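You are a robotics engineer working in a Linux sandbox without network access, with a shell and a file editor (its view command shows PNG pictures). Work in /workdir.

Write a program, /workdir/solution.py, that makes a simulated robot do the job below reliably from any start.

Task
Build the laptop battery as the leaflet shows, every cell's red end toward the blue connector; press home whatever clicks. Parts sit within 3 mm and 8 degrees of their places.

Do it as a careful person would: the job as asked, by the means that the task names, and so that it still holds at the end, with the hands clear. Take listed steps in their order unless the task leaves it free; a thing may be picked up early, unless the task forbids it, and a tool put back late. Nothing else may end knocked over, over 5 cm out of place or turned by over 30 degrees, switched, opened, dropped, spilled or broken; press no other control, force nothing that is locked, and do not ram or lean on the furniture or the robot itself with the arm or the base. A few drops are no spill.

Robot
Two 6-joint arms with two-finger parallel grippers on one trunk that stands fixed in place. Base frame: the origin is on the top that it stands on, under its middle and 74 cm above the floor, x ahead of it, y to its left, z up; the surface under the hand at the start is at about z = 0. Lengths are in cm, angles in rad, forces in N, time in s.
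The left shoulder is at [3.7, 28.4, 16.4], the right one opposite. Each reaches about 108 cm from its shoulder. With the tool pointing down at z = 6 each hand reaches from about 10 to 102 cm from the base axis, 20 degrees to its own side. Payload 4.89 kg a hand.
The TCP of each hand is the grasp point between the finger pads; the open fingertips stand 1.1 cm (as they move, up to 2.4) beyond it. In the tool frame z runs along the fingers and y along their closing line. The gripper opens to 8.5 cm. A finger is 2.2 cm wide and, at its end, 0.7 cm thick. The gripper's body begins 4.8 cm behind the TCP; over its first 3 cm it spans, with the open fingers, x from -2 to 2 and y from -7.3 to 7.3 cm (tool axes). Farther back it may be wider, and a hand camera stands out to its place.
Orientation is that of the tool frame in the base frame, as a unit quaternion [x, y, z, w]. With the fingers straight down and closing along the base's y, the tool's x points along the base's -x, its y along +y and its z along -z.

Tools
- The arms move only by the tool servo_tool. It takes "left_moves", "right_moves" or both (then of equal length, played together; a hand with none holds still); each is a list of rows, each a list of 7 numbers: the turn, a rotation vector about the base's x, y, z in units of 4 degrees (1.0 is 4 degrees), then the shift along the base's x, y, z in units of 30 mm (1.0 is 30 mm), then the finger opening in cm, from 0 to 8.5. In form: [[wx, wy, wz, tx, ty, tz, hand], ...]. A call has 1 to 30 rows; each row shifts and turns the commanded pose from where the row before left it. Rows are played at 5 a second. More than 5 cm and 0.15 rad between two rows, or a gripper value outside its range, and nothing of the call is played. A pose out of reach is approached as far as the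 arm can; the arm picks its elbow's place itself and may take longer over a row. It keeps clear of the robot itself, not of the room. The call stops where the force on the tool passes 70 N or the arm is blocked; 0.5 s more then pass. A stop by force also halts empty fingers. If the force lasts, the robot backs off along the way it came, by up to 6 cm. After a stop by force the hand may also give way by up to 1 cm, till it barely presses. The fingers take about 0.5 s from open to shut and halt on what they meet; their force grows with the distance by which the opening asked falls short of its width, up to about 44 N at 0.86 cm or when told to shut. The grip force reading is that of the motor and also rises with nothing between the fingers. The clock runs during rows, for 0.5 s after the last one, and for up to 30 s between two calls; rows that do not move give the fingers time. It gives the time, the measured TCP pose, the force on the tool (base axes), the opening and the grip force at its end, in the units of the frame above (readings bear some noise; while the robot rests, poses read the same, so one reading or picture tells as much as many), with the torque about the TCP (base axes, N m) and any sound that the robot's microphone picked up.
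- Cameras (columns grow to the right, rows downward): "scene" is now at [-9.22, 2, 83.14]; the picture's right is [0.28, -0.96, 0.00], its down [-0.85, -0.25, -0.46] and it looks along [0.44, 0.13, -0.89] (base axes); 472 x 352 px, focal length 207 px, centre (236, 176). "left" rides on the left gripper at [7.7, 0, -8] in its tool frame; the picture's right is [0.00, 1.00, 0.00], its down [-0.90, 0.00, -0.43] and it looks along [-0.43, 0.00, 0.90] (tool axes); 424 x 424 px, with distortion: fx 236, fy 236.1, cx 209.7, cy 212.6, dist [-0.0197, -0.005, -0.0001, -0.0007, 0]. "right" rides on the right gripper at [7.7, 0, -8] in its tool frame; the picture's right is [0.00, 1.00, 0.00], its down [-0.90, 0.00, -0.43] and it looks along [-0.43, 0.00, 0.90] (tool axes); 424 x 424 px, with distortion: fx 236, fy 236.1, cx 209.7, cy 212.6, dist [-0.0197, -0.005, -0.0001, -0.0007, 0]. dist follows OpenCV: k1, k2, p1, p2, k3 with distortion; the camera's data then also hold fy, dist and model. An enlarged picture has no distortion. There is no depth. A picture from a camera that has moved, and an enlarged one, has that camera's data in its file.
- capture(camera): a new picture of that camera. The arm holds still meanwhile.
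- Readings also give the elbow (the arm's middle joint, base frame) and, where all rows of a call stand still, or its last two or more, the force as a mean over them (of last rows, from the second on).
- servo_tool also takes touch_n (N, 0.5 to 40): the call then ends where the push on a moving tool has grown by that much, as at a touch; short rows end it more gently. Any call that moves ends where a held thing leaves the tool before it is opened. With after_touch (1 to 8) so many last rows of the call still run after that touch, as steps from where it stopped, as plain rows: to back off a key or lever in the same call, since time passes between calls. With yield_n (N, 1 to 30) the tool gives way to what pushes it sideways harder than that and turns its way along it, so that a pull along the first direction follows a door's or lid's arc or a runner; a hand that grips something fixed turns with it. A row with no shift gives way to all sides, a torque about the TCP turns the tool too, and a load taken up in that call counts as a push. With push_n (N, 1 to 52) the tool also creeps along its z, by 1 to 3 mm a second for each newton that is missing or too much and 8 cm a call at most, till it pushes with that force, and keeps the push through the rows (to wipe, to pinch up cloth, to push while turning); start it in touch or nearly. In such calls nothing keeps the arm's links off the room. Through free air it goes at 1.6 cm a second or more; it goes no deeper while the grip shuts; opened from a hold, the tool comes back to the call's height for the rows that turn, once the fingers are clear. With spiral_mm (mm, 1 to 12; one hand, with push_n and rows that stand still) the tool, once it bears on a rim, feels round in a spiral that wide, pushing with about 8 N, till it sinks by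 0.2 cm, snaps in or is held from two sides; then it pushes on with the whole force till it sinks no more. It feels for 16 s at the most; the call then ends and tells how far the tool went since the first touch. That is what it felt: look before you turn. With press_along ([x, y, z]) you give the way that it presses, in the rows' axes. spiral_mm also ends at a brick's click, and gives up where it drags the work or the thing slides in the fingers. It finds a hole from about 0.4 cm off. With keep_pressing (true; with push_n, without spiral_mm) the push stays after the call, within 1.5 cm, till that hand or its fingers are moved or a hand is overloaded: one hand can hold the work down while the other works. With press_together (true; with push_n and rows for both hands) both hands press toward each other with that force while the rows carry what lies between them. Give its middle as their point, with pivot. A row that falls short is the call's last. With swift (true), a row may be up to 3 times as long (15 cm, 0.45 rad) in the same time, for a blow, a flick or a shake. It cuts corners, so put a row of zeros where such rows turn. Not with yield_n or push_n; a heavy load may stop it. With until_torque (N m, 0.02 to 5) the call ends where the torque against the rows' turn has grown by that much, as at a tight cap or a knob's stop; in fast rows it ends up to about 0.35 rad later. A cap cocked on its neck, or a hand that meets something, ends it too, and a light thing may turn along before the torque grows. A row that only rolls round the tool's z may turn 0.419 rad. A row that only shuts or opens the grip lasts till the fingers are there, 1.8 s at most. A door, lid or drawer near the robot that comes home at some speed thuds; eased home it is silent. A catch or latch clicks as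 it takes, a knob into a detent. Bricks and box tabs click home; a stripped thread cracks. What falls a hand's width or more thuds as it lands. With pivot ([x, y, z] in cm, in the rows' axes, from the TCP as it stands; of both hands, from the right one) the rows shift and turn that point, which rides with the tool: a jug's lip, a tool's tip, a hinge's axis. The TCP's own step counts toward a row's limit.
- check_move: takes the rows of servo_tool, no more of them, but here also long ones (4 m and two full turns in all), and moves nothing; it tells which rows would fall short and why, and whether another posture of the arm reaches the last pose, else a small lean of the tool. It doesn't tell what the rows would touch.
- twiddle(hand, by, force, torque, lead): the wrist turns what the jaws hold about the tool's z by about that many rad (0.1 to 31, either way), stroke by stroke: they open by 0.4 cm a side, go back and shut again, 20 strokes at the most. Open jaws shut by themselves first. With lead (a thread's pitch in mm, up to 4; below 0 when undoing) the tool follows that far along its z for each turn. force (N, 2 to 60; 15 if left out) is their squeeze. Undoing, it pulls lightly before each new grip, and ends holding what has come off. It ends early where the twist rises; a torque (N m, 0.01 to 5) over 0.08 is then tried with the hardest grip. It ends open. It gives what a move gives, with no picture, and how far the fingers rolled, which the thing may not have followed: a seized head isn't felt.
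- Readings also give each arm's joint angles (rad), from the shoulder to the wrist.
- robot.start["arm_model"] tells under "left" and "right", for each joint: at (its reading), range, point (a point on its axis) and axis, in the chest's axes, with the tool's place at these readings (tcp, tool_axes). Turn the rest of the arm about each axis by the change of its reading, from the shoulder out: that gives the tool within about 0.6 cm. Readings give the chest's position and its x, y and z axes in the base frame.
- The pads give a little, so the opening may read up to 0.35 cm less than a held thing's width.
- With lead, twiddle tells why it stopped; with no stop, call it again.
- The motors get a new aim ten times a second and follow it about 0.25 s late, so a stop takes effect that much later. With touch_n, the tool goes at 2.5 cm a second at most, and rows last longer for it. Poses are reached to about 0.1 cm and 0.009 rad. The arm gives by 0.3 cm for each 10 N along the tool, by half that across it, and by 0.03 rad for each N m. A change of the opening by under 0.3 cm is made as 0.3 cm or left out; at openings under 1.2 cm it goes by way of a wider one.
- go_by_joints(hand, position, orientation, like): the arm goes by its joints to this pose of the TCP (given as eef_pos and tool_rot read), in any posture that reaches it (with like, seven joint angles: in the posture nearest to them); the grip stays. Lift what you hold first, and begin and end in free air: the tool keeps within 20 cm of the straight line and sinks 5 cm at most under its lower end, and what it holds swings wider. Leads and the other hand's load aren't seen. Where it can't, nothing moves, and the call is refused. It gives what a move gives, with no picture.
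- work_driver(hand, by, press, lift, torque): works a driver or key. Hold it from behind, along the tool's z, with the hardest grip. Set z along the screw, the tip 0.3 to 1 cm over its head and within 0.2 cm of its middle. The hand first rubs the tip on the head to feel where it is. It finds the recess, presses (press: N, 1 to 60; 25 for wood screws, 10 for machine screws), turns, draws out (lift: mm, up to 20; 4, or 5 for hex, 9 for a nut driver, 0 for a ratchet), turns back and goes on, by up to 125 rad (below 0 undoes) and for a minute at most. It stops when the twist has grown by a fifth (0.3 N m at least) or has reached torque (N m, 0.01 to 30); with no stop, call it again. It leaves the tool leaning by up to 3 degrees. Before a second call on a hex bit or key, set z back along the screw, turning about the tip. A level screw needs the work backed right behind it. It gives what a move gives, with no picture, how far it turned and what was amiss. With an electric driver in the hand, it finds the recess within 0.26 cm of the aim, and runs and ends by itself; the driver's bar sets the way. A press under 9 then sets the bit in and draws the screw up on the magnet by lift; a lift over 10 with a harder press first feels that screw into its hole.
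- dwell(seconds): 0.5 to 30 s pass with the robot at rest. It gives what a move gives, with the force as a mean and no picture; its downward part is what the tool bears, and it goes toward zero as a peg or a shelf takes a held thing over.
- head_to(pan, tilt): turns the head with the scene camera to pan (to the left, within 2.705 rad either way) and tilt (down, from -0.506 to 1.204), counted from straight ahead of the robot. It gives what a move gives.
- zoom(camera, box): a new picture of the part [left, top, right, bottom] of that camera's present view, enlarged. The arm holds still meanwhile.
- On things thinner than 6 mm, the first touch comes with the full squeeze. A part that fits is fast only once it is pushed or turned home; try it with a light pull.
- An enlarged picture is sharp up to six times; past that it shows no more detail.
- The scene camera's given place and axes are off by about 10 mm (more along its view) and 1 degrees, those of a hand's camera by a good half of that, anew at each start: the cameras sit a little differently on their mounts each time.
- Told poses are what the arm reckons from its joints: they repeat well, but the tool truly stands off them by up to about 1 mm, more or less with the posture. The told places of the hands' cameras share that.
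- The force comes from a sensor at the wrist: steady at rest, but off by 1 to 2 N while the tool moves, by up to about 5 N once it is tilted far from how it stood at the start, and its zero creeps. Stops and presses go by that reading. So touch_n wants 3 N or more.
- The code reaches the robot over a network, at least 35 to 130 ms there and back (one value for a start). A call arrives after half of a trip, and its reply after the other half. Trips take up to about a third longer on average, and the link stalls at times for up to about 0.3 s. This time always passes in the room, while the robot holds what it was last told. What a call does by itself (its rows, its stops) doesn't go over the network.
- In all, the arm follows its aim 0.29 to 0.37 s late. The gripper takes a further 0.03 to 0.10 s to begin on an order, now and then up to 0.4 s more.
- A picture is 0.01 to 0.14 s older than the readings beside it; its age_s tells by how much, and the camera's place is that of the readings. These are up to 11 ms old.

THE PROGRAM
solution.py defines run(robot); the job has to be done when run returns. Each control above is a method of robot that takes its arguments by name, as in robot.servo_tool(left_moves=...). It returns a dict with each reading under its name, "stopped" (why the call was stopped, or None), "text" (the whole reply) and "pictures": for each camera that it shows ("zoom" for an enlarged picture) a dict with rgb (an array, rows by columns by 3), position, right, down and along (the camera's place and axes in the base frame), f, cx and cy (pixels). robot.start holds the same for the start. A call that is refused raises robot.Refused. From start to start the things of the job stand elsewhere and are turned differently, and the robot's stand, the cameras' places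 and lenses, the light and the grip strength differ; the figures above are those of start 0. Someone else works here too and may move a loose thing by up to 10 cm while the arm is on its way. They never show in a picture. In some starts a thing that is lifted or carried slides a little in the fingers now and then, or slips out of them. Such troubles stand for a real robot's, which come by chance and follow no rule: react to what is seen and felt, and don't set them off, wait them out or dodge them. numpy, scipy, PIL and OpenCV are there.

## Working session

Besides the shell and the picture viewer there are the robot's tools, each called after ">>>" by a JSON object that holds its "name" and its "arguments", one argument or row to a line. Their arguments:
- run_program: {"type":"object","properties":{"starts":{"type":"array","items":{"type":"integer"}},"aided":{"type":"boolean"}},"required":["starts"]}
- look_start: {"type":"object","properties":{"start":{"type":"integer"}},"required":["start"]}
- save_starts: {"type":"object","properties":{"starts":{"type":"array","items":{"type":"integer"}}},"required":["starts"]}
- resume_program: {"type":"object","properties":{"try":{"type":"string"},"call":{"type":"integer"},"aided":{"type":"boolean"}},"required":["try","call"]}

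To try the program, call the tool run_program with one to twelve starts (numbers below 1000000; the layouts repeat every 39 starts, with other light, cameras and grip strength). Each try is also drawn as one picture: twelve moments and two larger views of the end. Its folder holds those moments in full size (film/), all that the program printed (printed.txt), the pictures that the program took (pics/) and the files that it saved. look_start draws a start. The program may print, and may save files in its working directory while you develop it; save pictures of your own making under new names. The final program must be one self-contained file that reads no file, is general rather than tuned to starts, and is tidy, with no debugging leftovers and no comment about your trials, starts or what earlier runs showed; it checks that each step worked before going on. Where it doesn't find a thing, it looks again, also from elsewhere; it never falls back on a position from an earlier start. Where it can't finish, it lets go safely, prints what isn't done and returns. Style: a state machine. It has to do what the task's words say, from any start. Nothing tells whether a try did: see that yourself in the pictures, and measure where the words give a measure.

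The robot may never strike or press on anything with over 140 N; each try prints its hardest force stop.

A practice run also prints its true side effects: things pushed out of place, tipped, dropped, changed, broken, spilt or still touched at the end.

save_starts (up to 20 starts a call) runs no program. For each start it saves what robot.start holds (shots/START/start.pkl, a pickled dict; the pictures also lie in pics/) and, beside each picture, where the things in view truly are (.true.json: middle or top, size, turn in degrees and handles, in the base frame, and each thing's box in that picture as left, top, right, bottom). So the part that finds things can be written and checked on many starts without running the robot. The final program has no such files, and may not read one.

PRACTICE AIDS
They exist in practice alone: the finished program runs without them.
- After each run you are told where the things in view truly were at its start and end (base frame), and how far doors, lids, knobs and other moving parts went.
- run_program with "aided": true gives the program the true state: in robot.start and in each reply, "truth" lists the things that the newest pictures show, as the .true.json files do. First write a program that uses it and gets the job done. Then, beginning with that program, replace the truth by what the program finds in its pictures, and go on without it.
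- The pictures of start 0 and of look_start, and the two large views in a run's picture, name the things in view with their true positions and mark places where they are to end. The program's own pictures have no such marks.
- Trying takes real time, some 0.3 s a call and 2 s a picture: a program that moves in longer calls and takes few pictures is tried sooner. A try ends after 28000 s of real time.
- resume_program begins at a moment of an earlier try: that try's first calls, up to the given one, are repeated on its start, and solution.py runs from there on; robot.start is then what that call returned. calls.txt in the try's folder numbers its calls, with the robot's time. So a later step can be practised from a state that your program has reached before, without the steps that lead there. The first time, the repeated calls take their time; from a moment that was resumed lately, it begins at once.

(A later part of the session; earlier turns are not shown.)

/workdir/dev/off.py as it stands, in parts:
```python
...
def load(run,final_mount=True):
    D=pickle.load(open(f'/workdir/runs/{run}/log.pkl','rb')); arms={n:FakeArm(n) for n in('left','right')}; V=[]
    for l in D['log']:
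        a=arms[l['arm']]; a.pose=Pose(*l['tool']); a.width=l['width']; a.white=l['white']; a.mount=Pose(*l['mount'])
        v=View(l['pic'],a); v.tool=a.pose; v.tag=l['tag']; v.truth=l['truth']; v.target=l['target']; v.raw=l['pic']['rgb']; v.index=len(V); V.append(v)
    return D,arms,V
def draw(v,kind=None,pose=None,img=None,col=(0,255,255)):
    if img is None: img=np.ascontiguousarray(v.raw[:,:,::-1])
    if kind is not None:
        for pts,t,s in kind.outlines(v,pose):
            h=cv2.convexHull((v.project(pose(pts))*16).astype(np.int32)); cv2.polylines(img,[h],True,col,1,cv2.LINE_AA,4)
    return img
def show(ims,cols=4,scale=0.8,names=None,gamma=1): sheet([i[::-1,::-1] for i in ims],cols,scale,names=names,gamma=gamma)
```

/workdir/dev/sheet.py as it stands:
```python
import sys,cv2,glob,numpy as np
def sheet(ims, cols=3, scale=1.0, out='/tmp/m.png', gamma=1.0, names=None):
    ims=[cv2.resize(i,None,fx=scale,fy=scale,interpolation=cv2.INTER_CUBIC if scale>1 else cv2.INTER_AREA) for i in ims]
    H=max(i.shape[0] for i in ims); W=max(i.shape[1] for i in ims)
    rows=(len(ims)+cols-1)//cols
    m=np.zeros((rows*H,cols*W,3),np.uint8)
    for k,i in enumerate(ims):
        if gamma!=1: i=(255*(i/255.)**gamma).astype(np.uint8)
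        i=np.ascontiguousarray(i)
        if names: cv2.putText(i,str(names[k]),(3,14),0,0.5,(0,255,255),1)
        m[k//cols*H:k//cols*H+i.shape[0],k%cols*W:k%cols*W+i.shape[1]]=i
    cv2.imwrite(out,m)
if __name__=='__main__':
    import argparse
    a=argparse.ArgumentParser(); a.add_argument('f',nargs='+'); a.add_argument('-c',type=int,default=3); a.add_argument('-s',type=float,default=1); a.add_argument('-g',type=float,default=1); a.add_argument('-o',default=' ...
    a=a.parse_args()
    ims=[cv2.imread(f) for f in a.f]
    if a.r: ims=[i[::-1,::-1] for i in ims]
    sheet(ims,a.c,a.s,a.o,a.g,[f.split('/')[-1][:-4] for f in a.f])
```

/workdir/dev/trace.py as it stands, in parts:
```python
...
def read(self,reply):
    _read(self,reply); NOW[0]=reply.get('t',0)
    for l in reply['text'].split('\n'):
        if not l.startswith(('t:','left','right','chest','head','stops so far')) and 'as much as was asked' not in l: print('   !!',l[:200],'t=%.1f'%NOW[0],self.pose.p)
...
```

```bash
cd /workdir && cat dev/log.py dev/trace.py dev/x_goon.py dev/off.py; cat /tmp/b.py | head -60; ls runs | tail -12; nproc; free -g
```

```text
# ======== dev logging
import pickle, time
np.set_printoptions(precision=2, suppress=True, linewidth=220)
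LOG = []; TAG = ['']; TRUTH = [[]]; NOW = [0]
_snap = Arm.snap
def snap(self, target=None, field=None):
    robot = self.robot; orig = robot.zoom; got = {}
    class P:
        def __getattr__(s, k): return getattr(robot, k)
        def zoom(s, **kw): got['r'] = orig(**kw); return got['r']
    self.robot = P()
    try: v = _snap(self, target, field)
    finally: self.robot = robot
    r = got['r']; TRUTH[0] = r.get('truth', []); pic = dict(r['pictures']['zoom'])
    v.index = len(LOG)
    LOG.append(dict(tag=TAG[0], arm=self.name, pic=pic, tool=(self.pose.p, self.pose.R), width=self.width, truth=TRUTH[0], target=target, bias=self.bias,
                    mount=(self.mount.p, self.mount.R), white=self.white))
    return v
Arm.snap = snap
def save(**kw): pickle.dump(dict(log=LOG, **kw), open('log.pkl', 'wb'))
import traceback, copy, sys, os
ASM=[None]; CALLS=[0]; T0=time.time()
KEY={'cell':'green battery','upper shell':'upper battery','lower shell':'lower battery'}
def _near(kind,p):
    T=[t for t in TRUTH[0] if KEY.get(kind.name,kind.name) in t['name']]
    return min(T,key=lambda t:np.linalg.norm(np.array(t['centre'])-p)) if T else None
def _truth(kind,p):
    t=_near(kind,p)
    return 'T%s y%d t%d'%(t['centre'],t.get('yaw'),t.get('tilt')) if t else ''
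FITS=[]; DEPTH=[0]
_fit=fit
def fit(kind,start,views,spread,frame=np.eye(3),reach=0.5):
    pose,s=_fit(kind,start,views,spread,frame,reach)
    FITS.append(dict(state=TAG[0],kind=kind.name,start=(start.p,start.R),views=[v.index for v in views],spread=spread,frame=frame,reach=reach,pose=(pose.p,pose.R),support=s))
    if not DEPTH[0]:
        d=frame.T@(pose.p-start.p); w=np.degrees(frame.T@rotvec(pose.R@start.R.T))
        print('   #%d %s v%s sup %.2f %s y%.1f t%.1f d%s w%s %s'%(len(FITS)-1,kind.name[-9:],[v.index for v in views],s,pose.p,bearing(pose.R[:,0]),angle_between(pose.R[:,2],UP),d,w.round(1),_truth(kind,pose.p)))
    return pose,s
def _quiet(cls,name,show):
    f=cls.__dict__[name]
    def g(self,*a,**k):
        DEPTH[0]+=1
        try: r=f(self,*a,**k)
        finally: DEPTH[0]-=1
        if not DEPTH[0]: show(self,r,a)
        return r
    setattr(cls,name,g)
for c in (Kind,*Kind.__subclasses__(),*Block.__subclasses__()):
    if 'recognise' in c.__dict__:
        _quiet(c,'recognise',lambda s,r,a:print('   recognise %s v%s #%d sup %.2f %s y%.1f t%.1f R2%s %s'%(s.name[-9:],[v.index for v in a[1]],len(FITS)-1,r[1],r[0].p,bearing(r[0].R[:,0]),angle_between(r[0].R[:,2],UP),r[0].R[2],_truth(s,r[0].p))))
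_quiet(Bench,'take_in',lambda s,r,a:print('   take_in v%d'%a[0].index,{k.name[-5:]:s.wanted(k) for k in LOOSE_KINDS if s.wanted(k)}))
_feel=Arm.feel
def feel(self,goal,*a,**k):
    r=_feel(self,goal,*a,**k); asm=ASM[0]
    gap=' gap %.2f'%((self.pose@asm.held).p[2]-(asm.bench.shell@asm.place.seat).p[2]) if TAG[0]=='insert' else ''
    if r or TAG[0]!='pick': print('   feel',a,'touch' if r else 'free','left',self.pose.p-goal.p,'F',self.force,'w',self.width,gap)
    return r
Arm.feel=feel
_push=Arm.push
def push(self,most):
    z=self.pose.p[2]; r=_push(self,most); print('   push',r,'F',self.force,'dz %.2f'%(self.pose.p[2]-z)); return r
Arm.push=push
_read=Arm.read
def read(self,reply):
    _read(self,reply); NOW[0]=reply.get('t',0)
    for l in reply['text'].split('\n'):
        if not l.startswith(('t:','left','right','chest','head','stops so far')) and 'as much as was asked' not in l: print('   !!',l[:200],'t=%.1f'%NOW[0],self.pose.p)
Arm.read=read
_mount=solve_mount
def solve_mount(arm,sightings,shell):
    r=_mount(arm,sightings,shell); print('   mount',arm.name,[len(c) for _,c in sightings],'rms %.3f'%r[1],r[0].p,'y%.2f'%bearing(r[0].R[:,0])); return r
_plan=Assembly.plan_grip
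def plan_grip(self):
    r=_plan(self); g=self.grip
    print('   plan',self.arm.name,'%s cost %.1f open %.2f roll %d z%s'%(g.purpose,g.cost,g.opening,self.arm.roll(g.tool),g.tool.R[:,2]) if r else None); return r
Assembly.plan_grip=plan_grip
_hold=Assembly.check_hold
def check_hold(self,*a):
    arm=self.arm; before=arm.pose@self.held; r=_hold(self,*a); t=_near(self.part.kind,before.p)
    if t: print('   HOLD %s truth-expected (tool axes) %s tilt %d; taken %s'%(self.part.kind.name[-9:],(np.array(t['centre'])-before.p)@arm.pose.R,t['tilt'],((arm.pose@self.held).p-before.p)@arm.pose.R))
    return r
Assembly.check_hold=check_hold
LAST={}
def verdict(asm):
    sh=[t for t in TRUTH[0] if 'lower battery' in t['name']]
    if not sh: return
    S=flat_pose(np.array(sh[0]['centre'])*(1,1,0)+(0,0,1),sh[0]['yaw'])
    for i,pl in enumerate(asm.bench.places):
        t=_near(pl.kind,S(pl.seat.p))
        if t and np.linalg.norm(S.local(t['centre'])-pl.seat.p)<1.5:
            LAST[i]=(S.local(t['centre'])-pl.seat.p,wrap(t['yaw']-sh[0]['yaw'],360 if pl.kind.twins==(0,) else 180),t['tilt'])
_snap2=Arm.snap
def snap2(self,*a,**k):
    v=_snap2(self,*a,**k)
    if ASM[0].bench: verdict(ASM[0])
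    return v
Arm.snap=snap2
def _state(name):
    f=getattr(Assembly,name)
    def g(self):
        TAG[0]=name
        if name not in('choose',): print('[%s] t=%.0f call=%d %s'%(name,NOW[0],CALLS[0],('%s %s'%(self.place.kind.name,self.place.seat.p[:2])) if self.place and name in('examine','search') else ''),flush=True)
        if name=='choose': checkpoint(self)
        r=f(self)
        if name=='take_stock':
            print('   leaflet',self.bench.leaflet.p,self.bench.leaflet_width,'clutter',[c.pose.p for c in self.bench.clutter])
            print('   '+'; '.join('%s %s %d'%(p.kind.name[-5:],p.pose.p.round(1),bearing(p.pose.R[:,0])) for p in self.bench.parts))
        return after(self,name,r)
    setattr(Assembly,name,g)
for n in STATES: _state(n)
def checkpoint(asm): pass
def after(asm,name,r): return r
START=int(os.getcwd().split('start')[-1]) if 'start' in os.getcwd() else -1
class Counted:
    def __init__(s,r): s._r=r
    def __getattr__(s,k):
        f=getattr(s._r,k)
        if k in('start','Refused'): return f
        def g(*a,**kw): CALLS[0]+=1; return f(*a,**kw)
        return g
def run(robot):
    out=open('trace.txt','w'); real=sys.stdout
    class Tee:
        def write(s,x): out.write(x); out.flush()
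        def flush(s): pass
    sys.stdout=Tee()
    try:
        asm=ASM[0]=Assembly(Counted(robot)); asm.run()
    except BaseException: print(traceback.format_exc())
    bad=[]
    for i,(d,y,t) in sorted(LAST.items()):
        k=asm.bench.places[i].kind; print('   FINAL',i,k.name,d,y,t)
        if np.linalg.norm(d)>0.25 or abs(y)>6 or t>6: bad.append('%d:%s%s y%d t%d'%(i,k.name[-5:],d.round(1),y,t))
    sys.stdout=real; out.close()
    save(fits=FITS)
    L=open('trace.txt').read().split('\n')
    notes=[l[:70] for l in L if l and not l.startswith(('[','   '))]
    print('real %.0f s | %d seen, off: %s | %d notes:'%(time.time()-T0,len(LAST),bad,len(notes)),' | '.join(notes[-4:]))
# dev: skip a place that cannot be filled and go on
def after(asm,name,r):
    if r=='leave' and name in('choose','search') and asm.place is not None:
        print('SKIPPED',asm.place); asm.place.filled=True; asm.place.seat=asm.place.seat.raised(-30)
        asm.bench.parts=[p for p in asm.bench.parts if p.kind is not asm.place.kind or p.failures<2]
        return 'choose'
    return r
Assembly.TRIES=7
"""offline helpers: load logs as Views"""
import sys,pickle,glob
sys.path.insert(0,'/workdir/dev')
from sheet import sheet
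for f in sorted(glob.glob('/workdir/src/*.py')): exec(compile(open(f).read(),f,'exec'))
np.set_printoptions(precision=2,suppress=True,linewidth=220)
class FakeArm:
    def __init__(s,name): s.name=name; s.mount=Pose((0,0,0)); s.white=None
def load(run,final_mount=True):
    D=pickle.load(open(f'/workdir/runs/{run}/log.pkl','rb')); arms={n:FakeArm(n) for n in('left','right')}; V=[]
    for l in D['log']:
        a=arms[l['arm']]; a.pose=Pose(*l['tool']); a.width=l['width']; a.white=l['white']; a.mount=Pose(*l['mount'])
        v=View(l['pic'],a); v.tool=a.pose; v.tag=l['tag']; v.truth=l['truth']; v.target=l['target']; v.raw=l['pic']['rgb']; v.index=len(V); V.append(v)
    return D,arms,V
def draw(v,kind=None,pose=None,img=None,col=(0,255,255)):
    if img is None: img=np.ascontiguousarray(v.raw[:,:,::-1])
    if kind is not None:
        for pts,t,s in kind.outlines(v,pose):
            h=cv2.convexHull((v.project(pose(pts))*16).astype(np.int32)); cv2.polylines(img,[h],True,col,1,cv2.LINE_AA,4)
    return img
def show(ims,cols=4,scale=0.8,names=None,gamma=1): sheet([i[::-1,::-1] for i in ims],cols,scale,names=names,gamma=gamma)
exec(open('/workdir/dev/off.py').read())
st=pickle.load(open('/workdir/shots/12/start.pkl','rb'))
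class R:
    start=st
    class Refused(Exception): pass
    def check_move(s,**k): return {'text':'every row is in reach'}
A=Assembly(R()); A.bench=Bench(flat_pose((34.8,10.5,1),-90)); A.bench.leaflet_width=43
for arm in (A.left,A.right):
  arm.aim=A.post(arm,10.5)
  for target in (vec(20.1,47.4,1.9),vec(26.5,47.6,1.9),vec(21.7,41.2,1.9),vec(17.5,41.5,1.9)):
    for zenith,leeway in((6,180),(35,60)):
        n=[0,0,0,0]
        for far in (1,1.4):
          for swing in range(-150,181,30):
            if abs(swing)>leeway: continue
            for steeper in (0,14):
              for off in (6,22):
                g=viewpoint(target,19*far,zenith+steeper,180+swing,off); n[0]+=1
                if arm.links(g) is None: continue
                n[1]+=1
                if arm.clearance(g,OPEN,A.bench.solids()+A.bases)>1.2:
                    n[2]+=1
                    n[3]+= arm.route(g,A.bench.solids()) is not None
        print(arm.name,target,zenith,n)
016_start0
016_start12
016_start17
016_start4
017_start0
017_start12
017_start17
017_start4
018_start0
018_start12
018_start17
018_start5
2
               total        used        free      shared  buff/cache   available
Mem:               3           0           3           0           0           3
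Swap:              0           0           0
```

```bash
cd /workdir && ls runs/018_start12 runs/018_start12/pics | head -30; head -60 runs/018_start12/trace.txt; ls shots
```

```text
runs/018_start12:
calls.txt
film
film.png
log.pkl
pics
printed.txt
solution.py
trace.txt

runs/018_start12/pics:
000_left.json
000_left.png
000_right.json
000_right.png
000_scene.json
000_scene.png
004_zoom.json
004_zoom.png
005_zoom.json
005_zoom.png
006_zoom.json
006_zoom.png
012_zoom.json
012_zoom.png
016_zoom.json
016_zoom.png
020_zoom.json
020_zoom.png
024_zoom.json
[survey] t=0 call=0 
[calibrate] t=6 call=5 
   mount left [6, 6, 6, 6, 6, 6, 6] rms 0.009 [34.83 10.52  1.05] y-89.90
   mount right [6, 6, 6, 6, 6, 6, 6] rms 0.020 [34.81 10.46  0.88] y-89.91
[take_stock] t=54 call=55 
   take_in v19 {'cell': 6, 'ector': 1, 'board': 1, 'shell': 1}
   take_in v20 {'cell': 6}
   take_in v21 {'cell': 6}
   take_in v22 {'cell': 2}
   take_in v23 {}
   leaflet [52.03 11.89 -0.12] 43.0 clutter [array([ 36.16, -42.29,   1.88])]
   plate [ 28.4 -14.6   1.8] 90; plate [ 28.4 -10.8   1.8] 90; plate [28.4 -7.   1.8] 90; plate [ 28.4 -18.4   1.8] 90;  fuse [ 41.8 -26.9   0.2] 99; clamp [ 36.6 -12.8   1.9] -99; clamp [36.6 -7.6  1.9] -81; clamp [ 36.6 -18.    1.9] -85; ector [48.1 -7.2  1.5] 37; board [26.7 10.4  1.8] -89; shell [45.9 10.5  1.6] 93; cell [23.2 36.   1.7] 64; cell [29.8 31.2  1.9] -87; cell [38.5 31.6  1.8] 108; cell [44.3 28.5  1.7] 95; cell [20.1 47.4  0.6] 20; cell [47.9 42.4  0.8] -32
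[examine] t=65 call=70 contact plate [-11.18  -0.25]
   #14 wer shell v[24, 25] sup 0.67 [34.81 10.47  0.88] y-89.9 t0.0 d[0.   0.01 0.  ] w[ 0. -0. -0.] T[34.8, 10.5, 2.2] y-90 t0
   recognise act plate v[26, 27, 28] #27 sup 0.66 [28.36 -7.08  1.84] y90.0 t0.0 R2[ 0. -0.  1.] T[28.3, -7.0, 1.9] y-90 t0
   plan right fit cost 0.4 open 5.60 roll 51 z[ 0.  0. -1.]
[pick] t=79 call=84 
   #28 act plate v[29] sup 0.82 [28.35 -7.01  1.84] y90.1 t0.0 d[-0.01  0.07 -0.  ] w[-0.  -0.   0.1] T[28.3, -7.0, 1.9] y-90 t0
[insert] t=94 call=91 
   #29 act plate v[30] sup 0.70 [34.51 21.61  5.14] y90.1 t2.4 d[ 0.07 -0.03 -0.  ] w[ 0.2 -2.1 -0.2] T[34.6, 21.6, 5.2] y-90 t0
   #30 act plate v[30] sup 0.69 [34.51 21.51  5.26] y90.1 t2.8 d[ 0.16 -0.03 -0.12] w[ 0.2 -2.6 -0.2] T[34.6, 21.6, 5.2] y-90 t0
   HOLD act plate truth-expected (tool axes) [ 0.07 -0.12 -0.06] tilt 0; taken [ 0.07 -0.03 -0.  ]
   feel (4,) touch left [-0.01  0.    0.34] F [0.5 0.6 1.3] w 4.56  gap 0.08
[press] t=108 call=101 
[check] t=109 call=102 
   #31 wer shell v[32, 33] sup 0.71 [34.8  10.45  0.88] y-89.9 t0.0 d[-0.01 -0.02  0.  ] w[-0. -0.  0.] T[34.8, 10.5, 2.2] y-90 t0
   #32 act plate v[31, 34] sup 0.78 [34.56 21.57  2.16] y90.2 t0.6 d[-0.06 -0.02  0.18] w[-0.2  0.6  0.1] T[34.6, 21.7, 2.1] y-90 t0
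   JUDGE contact plate sup 0.78 off [-0.06 -0.02  0.18] deg 0.6 standing 0.00 home False
[examine] t=112 call=107 contact plate [-4.32 -0.25]
   recognise act plate v[35, 36, 37] #45 sup 0.68 [ 28.36 -10.89   1.83] y90.0 t0.0 R2[ 0. -0.  1.] T[28.3, -10.8, 1.9] y-90 t0
   plan right fit cost 0.5 open 5.60 roll 56 z[ 0.  0. -1.]
[pick] t=122 call=117 
   #46 act plate v[38] sup 0.85 [ 28.36 -10.81   1.83] y90.1 t0.0 d[-0.    0.08  0.  ] w[-0.1  0.   0.1] T[28.3, -10.8, 1.9] y-90 t0
[insert] t=140 call=126 
   #47 act plate v[39] sup 0.79 [34.51 14.76  5.2 ] y90.1 t0.8 d[0.06 0.01 0.  ] w[-0.   0.7  0. ] T[34.5, 14.8, 5.3] y-90 t0
   #48 act plate v[39] sup 0.75 [34.52 14.52  5.52] y90.1 t0.8 d[ 0.3   0.   -0.31] w[-0.  -0.9  0. ] T[34.5, 14.8, 5.3] y-90 t0
   HOLD act plate truth-expected (tool axes) [ 0.02  0.02 -0.09] tilt 0; taken [0.06 0.01 0.  ]
   feel (4,) touch left [0.01 0.02 0.25] F [ 0.6 -0.6  1.3] w 4.56  gap -0.01
[press] t=154 call=136 
[check] t=155 call=137 
   #49 wer shell v[41, 42] sup 0.71 [34.82 10.46  0.88] y-89.9 t0.0 d[0.02 0.01 0.  ] w[-0. -0.  0.] T[34.8, 10.5, 2.2] y-90 t0
   #50 act plate v[40, 43] sup 0.84 [34.53 14.77  2.07] y90.2 t0.4 d[-0.01  0.03  0.09] w[0.2 0.3 0.1] T[34.5, 14.8, 2.1] y-90 t0
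   JUDGE contact plate sup 0.84 off [-0.01  0.03  0.09] deg 0.4 standing 0.00 home False
[examine] t=159 call=142 contact plate [ 2.54 -0.25]
   recognise act plate v[44, 45, 46] #63 sup 0.64 [ 28.36 -14.7    1.84] y90.1 t0.0 R2[-0. -0.  1.] T[28.3, -14.6, 1.9] y-90 t0
   plan right fit cost 0.5 open 5.60 roll 61 z[ 0. -0. -1.]
[pick] t=171 call=154 
   #64 act plate v[47] sup 0.87 [ 28.34 -14.63   1.84] y90.0 t0.1 d[-0.02  0.08 -0.  ] w[-0.1  0.  -0. ] T[28.3, -14.6, 1.9] y-90 t0
[insert] t=188 call=163 
   #65 act plate v[48] sup 0.74 [34.61  7.8   5.27] y90.0 t0.6 d[ 0.   -0.02 -0.03] w[-0.   0.7  0.1] T[34.6, 7.8, 5.3] y-90 t0
   #66 act plate v[48] sup 0.72 [34.63  7.56  5.58] y90.1 t1.0 d[ 0.24 -0.03 -0.34] w[-0.  -0.8  0.1] T[34.6, 7.8, 5.3] y-90 t0
   HOLD act plate truth-expected (tool axes) [ 0.   -0.   -0.06] tilt 0; taken [ 0.   -0.02 -0.03]
   feel (4,) touch left [ 0.01 -0.04  0.84] F [ 0.6 -0.4  0.2] w 4.56  gap 0.58
   feel (4,) touch left [0.03 0.01 1.02] F [ 0.5 -0.1  1.1] w 4.56  gap 0.76
   feel (4,) touch left [ 0.07 -0.04  0.29] F [ 0.2 -0.8  1.3] w 4.56  gap 0.03
[press] t=211 call=179 
[check] t=212 call=180 
   #67 wer shell v[50, 51] sup 0.78 [34.83 10.42  0.88] y-89.9 t0.0 d[ 0.01 -0.04  0.  ] w[ 0. -0.  0.] T[34.8, 10.5, 2.2] y-90 t0
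   #68 act plate v[49, 52] sup 0.82 [34.54  7.84  2.06] y90.2 t0.5 d[-0.04  0.05  0.08] w[-0.   0.5  0.1] T[34.5, 7.9, 2.1] y-90 t0
   JUDGE contact plate sup 0.82 off [-0.04  0.05  0.08] deg 0.5 standing 0.00 home False
0
1
10
11
12
13
14
15
16
17
18
19
2
3
4
5
6
7
8
9
```

View /workdir/runs/018_start12/film.png

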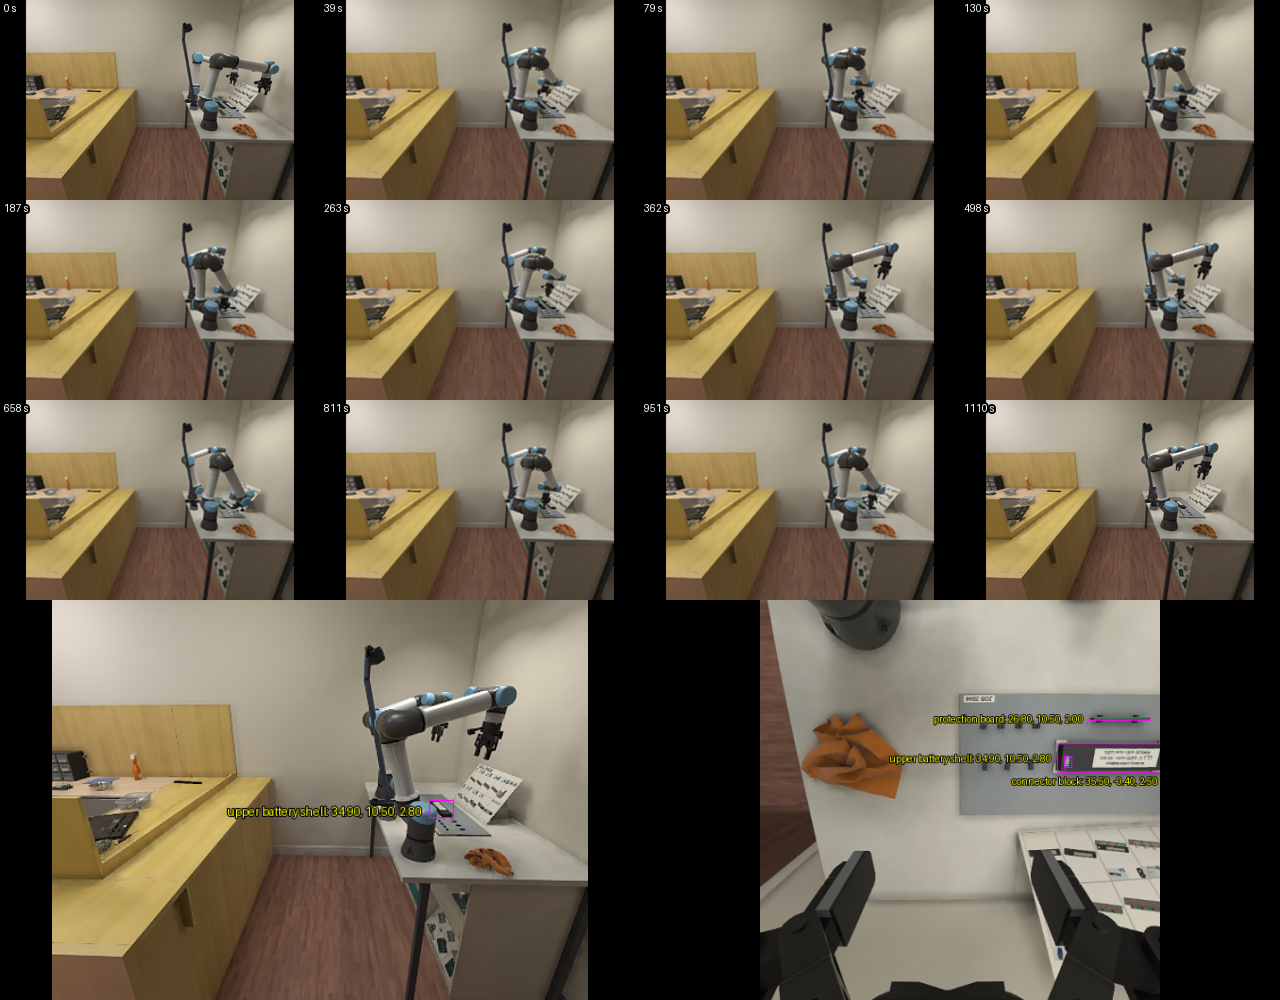

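```bash
cd /workdir && sed -n 60,400p runs/018_start12/trace.txt | cut -c1-190 | grep -v "wer shell v" | tail -150
```

```text
   recognise connector v[145, 146, 147] #196 sup 0.88 [45.44 -7.33  2.08] y89.9 t0.1 R2[ 0. -0.  1.] T[45.4, -7.3, 2.1] y-90 t0
   plan right fit cost 0.5 open 3.30 roll 63 z[ 0.  0. -1.]
[pick] t=783 call=633 
   #197 connector v[148] sup 0.97 [45.42 -7.28  2.08] y89.7 t0.0 d[-0.01  0.04 -0.  ] w[-0.   0.  -0.2] T[45.4, -7.3, 2.1] y-90 t0
[insert] t=795 call=640 
   #198 connector v[149] sup 0.97 [35.47 -0.49  5.5 ] y89.9 t1.4 d[ 0.03 -0.    0.02] w[-0.   1.6  0.1] T[35.5, -0.5, 5.6] y-90 t0
   #199 connector v[149] sup 0.98 [35.48 -0.38  5.35] y90.0 t3.6 d[-0.08 -0.01  0.17] w[-0.1  3.9  0. ] T[35.5, -0.5, 5.6] y-90 t0
   HOLD connector truth-expected (tool axes) [ 0.04 -0.04 -0.08] tilt 0; taken [ 0.03 -0.    0.02]
   feel (10,) touch left [0.   0.03 0.69] F [ 1.1 -0.8  2.1] w 2.4  gap 0.19
[press] t=807 call=650 
   feel (5,) touch left [ 0.   -0.02  0.83] F [ 1.4 -0.8  0.9] w 0.0 
   !! heard: snap t=815.1 [35.5  -0.53  5.92]
   push True F [-1.4 -5.6 22.7] dz -0.16
   feel (5,) touch left [0.01 0.   0.72] F [ 1.2 -0.5  0.4] w 0.0 
[check] t=822 call=660 
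   #201 connector v[150, 153] sup 0.78 [35.54 -0.41  2.56] y90.6 t0.8 d[-0.03 -0.02  0.18] w[-0.7  0.5  0.5] T[35.5, -0.4, 2.5] y-90 t0
   JUDGE connector sup 0.78 off [-0.03 -0.02  0.18] deg 1.0 standing 0.12 home True
[examine] t=826 call=665 protection board [-0.89  2.31]
   recognise ion board v[154, 155] #203 sup 0.67 [26.88 10.47  1.85] y-89.9 t0.0 R2[-0.  0.  1.] T[26.8, 10.5, 2.0] y-90 t0
   plan right fit cost 0.3 open 1.30 roll 35 z[ 0.  0. -1.]
[pick] t=829 call=672 
   #204 ion board v[156] sup 0.73 [26.82 10.78  1.85] y-89.7 t0.0 d[-0.06  0.31  0.  ] w[0.  0.  0.2] T[26.8, 10.5, 2.0] y-90 t0
The protection board has moved.
[examine] t=835 call=676 protection board [-0.89  2.31]
   recognise ion board v[157, 158] #206 sup 0.72 [26.89 10.5   1.84] y-89.9 t0.0 R2[-0.  0.  1.] T[26.8, 10.5, 2.0] y-90 t0
   plan right fit cost 0.3 open 1.30 roll 35 z[ 0.  0. -1.]
[pick] t=840 call=683 
   #207 ion board v[159] sup 0.82 [26.85 10.77  1.85] y-89.8 t0.0 d[-0.04  0.26  0.  ] w[0.  0.  0.1] T[26.8, 10.5, 2.0] y-90 t0
The protection board has moved.
[examine] t=844 call=685 protection board [-0.89  2.31]
   recognise ion board v[160, 161] #209 sup 0.72 [26.86 10.47  1.84] y-89.8 t0.0 R2[-0.  0.  1.] T[26.8, 10.5, 2.0] y-90 t0
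   plan right fit cost 0.3 open 1.30 roll 35 z[ 0.  0. -1.]
[pick] t=849 call=692 
   #210 ion board v[162] sup 0.78 [26.85 10.76  1.84] y-89.7 t0.0 d[-0.01  0.28  0.  ] w[0.  0.  0.1] T[26.8, 10.5, 2.0] y-90 t0
The protection board has moved.
[examine] t=853 call=694 protection board [-0.89  2.31]
   recognise ion board v[163, 164] #212 sup 0.73 [26.86 10.47  1.84] y-89.8 t0.0 R2[-0.  0.  1.] T[26.8, 10.5, 2.0] y-90 t0
   plan right fit cost 0.3 open 1.30 roll 35 z[ 0.  0. -1.]
[pick] t=858 call=701 
   #213 ion board v[165] sup 0.81 [26.84 10.77  1.84] y-89.8 t0.0 d[-0.02  0.3   0.  ] w[0. 0. 0.] T[26.8, 10.5, 2.0] y-90 t0
The protection board has moved.
[examine] t=862 call=703 protection board [-0.89  2.31]
   recognise ion board v[166, 167] #215 sup 0.70 [26.91 10.46  1.85] y-89.9 t0.0 R2[-0.  0.  1.] T[26.8, 10.5, 2.0] y-90 t0
   plan right fit cost 0.3 open 1.30 roll 35 z[ 0.  0. -1.]
[pick] t=867 call=710 
   #216 ion board v[168] sup 0.84 [26.85 10.77  1.85] y-89.8 t0.0 d[-0.06  0.31  0.  ] w[0.  0.  0.2] T[26.8, 10.5, 2.0] y-90 t0
The protection board has moved.
[examine] t=871 call=712 protection board [-0.89  2.31]
   recognise ion board v[169, 170] #218 sup 0.70 [26.86 10.49  1.85] y-89.9 t0.0 R2[0. 0. 1.] T[26.8, 10.5, 2.0] y-90 t0
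   plan right fit cost 0.3 open 1.30 roll 35 z[ 0. -0. -1.]
[pick] t=879 call=721 
   #219 ion board v[171] sup 0.74 [26.81 10.77  1.85] y-89.7 t0.0 d[-0.05  0.28  0.  ] w[0.  0.  0.2] T[26.8, 10.5, 2.0] y-90 t0
The protection board has moved.
[examine] t=883 call=723 protection board [-0.89  2.31]
   recognise ion board v[172, 173] #221 sup 0.73 [26.87 10.47  1.84] y-89.8 t0.0 R2[-0.  0.  1.] T[26.8, 10.5, 2.0] y-90 t0
   plan right fit cost 0.3 open 1.30 roll 35 z[ 0.  0. -1.]
[pick] t=888 call=730 
   #222 ion board v[174] sup 0.75 [26.83 10.77  1.84] y-89.7 t0.0 d[-0.04  0.3   0.  ] w[0.  0.  0.1] T[26.8, 10.5, 2.0] y-90 t0
The protection board has moved.
The protection board at (-0.9, 2.3) cm from the shell's middle could not be put in.
SKIPPED protection board at (-0.9, 2.3) cm from the shell's middle
[examine] t=892 call=732 cell clamp [-5.71 -0.25]
   recognise ell clamp v[175, 176] #224 sup 0.83 [36.56 -7.57  1.91] y-81.8 t0.0 R2[-0.  0.  1.] T[36.5, -7.5, 2.0] y-82 t0
   plan right fit cost 0.2 open 2.70 roll -23 z[ 0.  0. -1.]
[pick] t=897 call=739 
   #225 ell clamp v[177] sup 0.93 [36.56 -7.56  1.9 ] y-81.8 t0.0 d[ 0.    0.01 -0.  ] w[-0.  0. -0.] T[36.5, -7.5, 2.0] y-82 t0
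[insert] t=908 call=746 
   #226 ell clamp v[178] sup 0.71 [34.66 16.13  5.78] y-89.9 t2.5 d[0.02 0.02 0.02] w[0.1 2.1 0.1] T[34.6, 16.1, 5.9] y-90 t3
   #227 ell clamp v[178] sup 0.77 [34.25 16.12  6.78] y-89.7 t47.9 d[ 0.43  0.02 -0.97] w[  0.  -48.2  -0.1] T[34.6, 16.1, 5.9] y-90 t3
   HOLD ell clamp truth-expected (tool axes) [ 0.08 -0.01 -0.1 ] tilt 3; taken [0.02 0.02 0.02]
   feel (8,) touch left [ 0.04 -0.    0.54] F [0.9 0.4 1.6] w 1.6  gap 0.12
[press] t=920 call=756 
   feel (5,) touch left [ 0.02 -0.06  0.72] F [ 1.  -0.4  0.9] w 0.0 
   !! heard: snap t=927.7 [34.65 16.15  5.63]
   push True F [-3.2 -5.7 21.1] dz -0.17
   feel (5,) touch left [-0.02  0.06  0.6 ] F [ 0.9 -0.4  0.8] w 0.0 
[check] t=935 call=766 
   #229 ell clamp v[179, 182] sup 0.91 [34.65 16.17  3.27] y-88.7 t1.7 d[-0.04 -0.    0.16] w[-1.1  1.2  1.3] T[34.6, 16.2, 3.2] y-89 t0
   JUDGE cell clamp sup 0.91 off [-0.04 -0.    0.16] deg 2.1 standing 0.00 home True
[examine] t=936 call=771 cell clamp [ 1.16 -0.25]
   recognise ell clamp v[183, 184] #231 sup 0.83 [ 36.56 -12.76   1.92] y-99.8 t0.0 R2[-0. -0.  1.] T[36.5, -12.7, 2.0] y-100 t0
   plan right fit cost 0.3 open 2.70 roll -35 z[-0.  0. -1.]
[pick] t=940 call=778 
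   #232 ell clamp v[185] sup 0.93 [ 36.57 -12.76   1.92] y-99.9 t0.0 d[ 0.01  0.   -0.  ] w[ 0.   0.  -0.1] T[36.5, -12.7, 2.0] y-100 t0
[insert] t=951 call=785 
   #233 ell clamp v[186] sup 0.71 [34.6   9.32  5.75] y-89.6 t2.6 d[ 0.02 -0.03  0.02] w[-0.   2.7 -0.2] T[34.6, 9.3, 5.8] y-90 t0
   #234 ell clamp v[186] sup 0.73 [34.58  9.32  5.72] y-89.6 t4.7 d[ 0.04 -0.03  0.04] w[-0.   4.8 -0.2] T[34.6, 9.3, 5.8] y-90 t0
   HOLD ell clamp truth-expected (tool axes) [ 0.02 -0.05 -0.03] tilt 0; taken [ 0.02 -0.03  0.02]
   feel (8,) touch left [0.02 0.03 0.6 ] F [ 1.  -0.4  1.3] w 1.6  gap 0.18
[press] t=963 call=795 
   feel (5,) touch left [-0.01 -0.03  0.78] F [ 1.1 -0.2  0.6] w 0.0 
   !! heard: snap t=972.3 [34.65  9.28  5.69]
   push True F [-6.4 -6.9 31.8] dz -0.17
   feel (5,) touch left [-0.04  0.01  0.65] F [ 0.8 -0.8  0.9] w 0.0 
[check] t=979 call=807 
   #236 ell clamp v[187, 190] sup 0.84 [34.66  9.31  3.29] y-90.0 t0.2 d[-0.05  0.    0.18] w[-0.2 -0.1 -0.1] T[34.6, 9.4, 3.2] y-90 t0
   JUDGE cell clamp sup 0.84 off [-0.05  0.    0.18] deg 0.3 standing 0.05 home True
[examine] t=981 call=812 cell clamp [ 8.02 -0.25]
   recognise ell clamp v[191, 192] #238 sup 0.85 [ 36.58 -17.99   1.9 ] y-85.8 t0.0 R2[-0. -0.  1.] T[36.5, -17.9, 2.0] y-86 t0
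   plan right fit cost 0.1 open 2.70 roll -13 z[-0.  0. -1.]
[pick] t=985 call=819 
   #239 ell clamp v[193] sup 0.92 [ 36.59 -18.02   1.9 ] y-85.9 t0.0 d[ 0.01 -0.02 -0.  ] w[-0.   0.  -0.1] T[36.5, -17.9, 2.0] y-86 t0
[insert] t=995 call=826 
   #240 ell clamp v[194] sup 0.70 [34.7   2.43  5.86] y-89.7 t2.1 d[-0.02 -0.01 -0.01] w[ 0.   2.4 -0.1] T[34.6, 2.5, 6.0] y-90 t1
   #241 ell clamp v[194] sup 0.72 [34.66  2.43  5.9 ] y-89.6 t3.5 d[ 0.02 -0.01 -0.04] w[ 0.   3.8 -0.1] T[34.6, 2.5, 6.0] y-90 t1
   HOLD ell clamp truth-expected (tool axes) [ 0.08  0.06 -0.14] tilt 1; taken [-0.02 -0.01 -0.01]
   feel (8,) touch left [0.01 0.06 0.56] F [ 1.5 -0.6  0.7] w 1.6  gap 0.14
[press] t=1007 call=836 
   feel (5,) touch left [ 0.   -0.05  0.74] F [ 1.6 -0.2  1. ] w 0.0 
   !! heard: snap t=1016.3 [34.69  2.39  5.67]
   push True F [-2.9 -4.5 24.8] dz -0.15
   feel (5,) touch left [ 0.   -0.04  0.63] F [ 1.7 -0.5  0.7] w 0.0 
[check] t=1023 call=847 
   #243 ell clamp v[195, 198] sup 0.79 [34.68  2.49  3.15] y-89.0 t1.8 d[-0.06  0.02  0.04] w[1.3 1.3 0.9] T[34.6, 2.6, 3.2] y-89 t0
   JUDGE cell clamp sup 0.79 off [-0.06  0.02  0.04] deg 2.0 standing 0.03 home True
[examine] t=1025 call=852 upper shell [0. 0.]
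   recognise per shell v[199, 200] #245 sup 0.86 [46.02 10.62  1.76] y93.1 t0.0 R2[0. 0. 1.] T[46.0, 10.7, 1.8] y93 t0
   plan right fit cost 0.4 open 7.00 roll 52 z[-0.  0. -1.]
[pick] t=1028 call=859 
   #246 per shell v[201] sup 0.96 [46.03 10.56  1.75] y93.1 t0.0 d[ 0.01 -0.05 -0.  ] w[-0.   0.  -0.1] T[46.0, 10.7, 1.8] y93 t0
[insert] t=1042 call=866 
   #247 per shell v[202] sup 0.93 [34.95 10.45  6.45] y-89.5 t0.6 d[-0.04 -0.04  0.14] w[-0.1  0.4 -0.5] T[35.0, 10.3, 6.6] y-90 t1
   #248 per shell v[202] sup 0.94 [34.95 10.45  6.44] y-89.5 t0.6 d[-0.04 -0.04  0.16] w[-0.1  0.4 -0.5] T[35.0, 10.3, 6.6] y-90 t1
   HOLD per shell truth-expected (tool axes) [-0.19  0.01 -0.01] tilt 1; taken [-0.04 -0.04  0.14]
   feel (8,) touch left [0.08 0.05 1.31] F [ 1.2 -0.5  1.3] w 5.6  gap 0.89
   feel (8,) touch left [0.07 0.04 1.33] F [ 1.7 -0.5  0.6] w 5.6  gap 0.91
   feel (8,) touch left [0.   0.07 0.5 ] F [ 1.6 -0.3  1.2] w 5.6  gap 0.08
[press] t=1075 call=884 
   feel (5,) touch left [-0.03  0.02  0.74] F [ 1.6 -0.6  0.5] w 0.0 
   !! heard: snap t=1083.2 [34.91 10.49  5.92]
   push True F [-0.4 -2.7 18.4] dz -0.17
   feel (5,) touch left [0.02 0.05 0.63] F [ 1.3 -0.4  0.8] w 0.0 
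   feel (5,) touch left [ 0.   -0.02  0.6 ] F [ 1.7 -0.5  0.7] w 0.0 
   feel (5,) touch left [-0.02 -0.    0.62] F [ 1.5 -0.1  1. ] w 0.0 
[check] t=1103 call=900 
   #250 per shell v[203, 206] sup 0.61 [34.79 10.52  2.8 ] y-89.9 t0.5 d[-0.55 -0.04  0.07] w[-0.4 -0.3 -0.1] T[34.9, 10.5, 2.8] y-90 t0
   JUDGE upper shell sup 0.61 off [-0.55 -0.04  0.07] deg 0.6 standing 0.03 home True
[leave] t=1106 call=905 
The battery is built.
   FINAL 0 contact plate [-0.02 -0.05  0.  ] 0.0 0
   FINAL 1 contact plate [-0.08 -0.05  0.  ] 0.0 0
   FINAL 2 contact plate [-0.04  0.05  0.  ] 1.0 0
   FINAL 3 contact plate [-0.1   0.05  0.  ] 0.0 0
   FINAL 4 cell [-0.15  0.05  0.  ] 0.0 0
   FINAL 5 cell [ 0.19 -0.05  0.  ] 0.0 45
   FINAL 6 cell [ 0.03 -0.05  0.  ] 0.0 45
   FINAL 7 cell [-0.06  0.05  0.  ] 0.0 45
   FINAL 8 cell [-0.02 -0.05  0.  ] -1.0 0
   FINAL 10 thermal fuse [ 0.04 -0.01  0.  ] 0.0 0
   FINAL 11 connector [ 0.05 -0.01  0.  ] 0.0 0
```

```bash
cd /workdir && cat dev/sheet.py; cat > /tmp/a.py <<'E'
exec(open('/workdir/dev/off.py').read())
D,arms,V=load('018_start12')
ims=[draw(V[i]) for i in (154,155,156,17,18,191,192,193)]
show(ims,4,0.9)
E
python3 /tmp/a.py; grep -n "ion board" runs/018_start{0,5,17}/trace.txt | cut -c1-170 | head -20; ls pics | head
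```

```text
import sys,cv2,glob,numpy as np
def sheet(ims, cols=3, scale=1.0, out='/tmp/m.png', gamma=1.0, names=None):
    ims=[cv2.resize(i,None,fx=scale,fy=scale,interpolation=cv2.INTER_CUBIC if scale>1 else cv2.INTER_AREA) for i in ims]
    H=max(i.shape[0] for i in ims); W=max(i.shape[1] for i in ims)
    rows=(len(ims)+cols-1)//cols
    m=np.zeros((rows*H,cols*W,3),np.uint8)
    for k,i in enumerate(ims):
        if gamma!=1: i=(255*(i/255.)**gamma).astype(np.uint8)
        i=np.ascontiguousarray(i)
        if names: cv2.putText(i,str(names[k]),(3,14),0,0.5,(0,255,255),1)
        m[k//cols*H:k//cols*H+i.shape[0],k%cols*W:k%cols*W+i.shape[1]]=i
    cv2.imwrite(out,m)
if __name__=='__main__':
    import argparse
    a=argparse.ArgumentParser(); a.add_argument('f',nargs='+'); a.add_argument('-c',type=int,default=3); a.add_argument('-s',type=float,default=1); a.add_argument('-g',type=float,default=1); a.add_argument('-o',default='/tmp/m.png'); a.add_argument('-r',action='store_true')
    a=a.parse_args()
    ims=[cv2.imread(f) for f in a.f]
    if a.r: ims=[i[::-1,::-1] for i in ims]
    sheet(ims,a.c,a.s,a.o,a.g,[f.split('/')[-1][:-4] for f in a.f])
runs/018_start0/trace.txt:219:[examine] t=717 call=632 protection board [-0.89  2.31]
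runs/018_start0/trace.txt:220:   recognise ion board v[139, 140] #168 sup 0.75 [21.86  5.63  1.92] y-89.9 t0.0 R2[-0.  0.  1.] T[21.8, 5.5, 2.0] y-90 t0
runs/018_start0/trace.txt:223:   #169 ion board v[141] sup 0.91 [21.84  5.78  1.92] y-89.8 t0.0 d[-0.03  0.15 -0.  ] w[-0.  0.  0.] T[21.8, 5.5, 2.0] y-90 t0
runs/018_start0/trace.txt:225:   #170 ion board v[142] sup 0.96 [32.15  6.19  5.72] y-89.6 t0.5 d[ 0.11 -0.03 -0.01] w[-0.2  0.3 -0.3] T[32.2, 6.0, 5.7] y-90 t3
runs/018_start0/trace.txt:226:   #171 ion board v[142] sup 0.98 [32.13  6.14  6.04] y-89.5 t1.1 d[ 0.16 -0.01 -0.33] w[-0.1 -1.  -0.3] T[32.2, 6.0, 5.7] y-90 t3
runs/018_start0/trace.txt:227:   HOLD ion board truth-expected (tool axes) [ 0.3  -0.08  0.01] tilt 3; taken [ 0.11 -0.03 -0.01]
runs/018_start0/trace.txt:234:   #173 ion board v[143, 146] sup 0.70 [32.36  6.55  2.15] y-90.1 t3.3 d[-0.42  0.16  0.03] w[ 3.2 -0.7 -0.2] T[32.3, 6.5, 2.2] y-90 t0
runs/018_start0/trace.txt:235:   JUDGE protection board sup 0.70 off [-0.42  0.16  0.03] deg 3.3 standing 0.05 home False
runs/018_start0/trace.txt:429:   FINAL 12 protection board [-0.01  0.09  0.35] 0.0 2
runs/018_start5/trace.txt:234:[examine] t=952 call=734 protection board [-0.89  2.31]
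runs/018_start5/trace.txt:235:   recognise ion board v[176, 177] #177 sup 0.64 [27.03 10.45  1.93] y-89.9 t0.0 R2[-0.  0.  1.] T[26.8, 10.5, 2.0] y-90 t0
runs/018_start5/trace.txt:238:   #178 ion board v[178] sup 0.86 [27.   10.7   1.93] y-90.0 t0.0 d[-0.03  0.25  0.  ] w[ 0.   0.  -0.1] T[26.8, 10.5, 2.0] y-90 t0
runs/018_start5/trace.txt:240:   #179 ion board v[179] sup 0.81 [37.33 11.25  5.81] y-90.0 t0.8 d[ 0.18 -0.04 -0.01] w[-0.4  0.8 -0.2] T[37.1, 11.2, 5.8] y-90 t1
runs/018_start5/trace.txt:241:   #180 ion board v[179] sup 0.82 [37.31 11.17  6.27] y-90.2 t4.7 d[ 0.26 -0.02 -0.47] w[-0.2  4.9  0.1] T[37.1, 11.2, 5.8] y-90 t1
runs/018_start5/trace.txt:242:   HOLD ion board truth-expected (tool axes) [ 0.23  0.19 -0.  ] tilt 1; taken [ 0.18 -0.04 -0.01]
runs/018_start5/trace.txt:248:   #182 ion board v[180, 183] sup 0.78 [37.34 11.44  2.19] y-90.1 t1.3 d[-0.02  0.12  0.06] w[ 1.2 -0.6 -0.1] T[37.1, 11.5, 2.2] y-90 t0
runs/018_start5/trace.txt:249:   JUDGE protection board sup 0.78 off [-0.02  0.12  0.06] deg 1.4 standing 0.00 home False
runs/018_start5/trace.txt:357:   FINAL 12 protection board [-0.01 -0.    0.05] 0.0 0
runs/018_start17/trace.txt:288:[examine] t=891 call=737 protection board [-0.89  2.31]
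runs/018_start17/trace.txt:289:   recognise ion board v[179, 180] #221 sup 0.66 [21.93  5.41  1.89] y-89.9 t0.0 R2[-0.  0.  1.] T[21.8, 5.5, 2.0] y-90 t0
```

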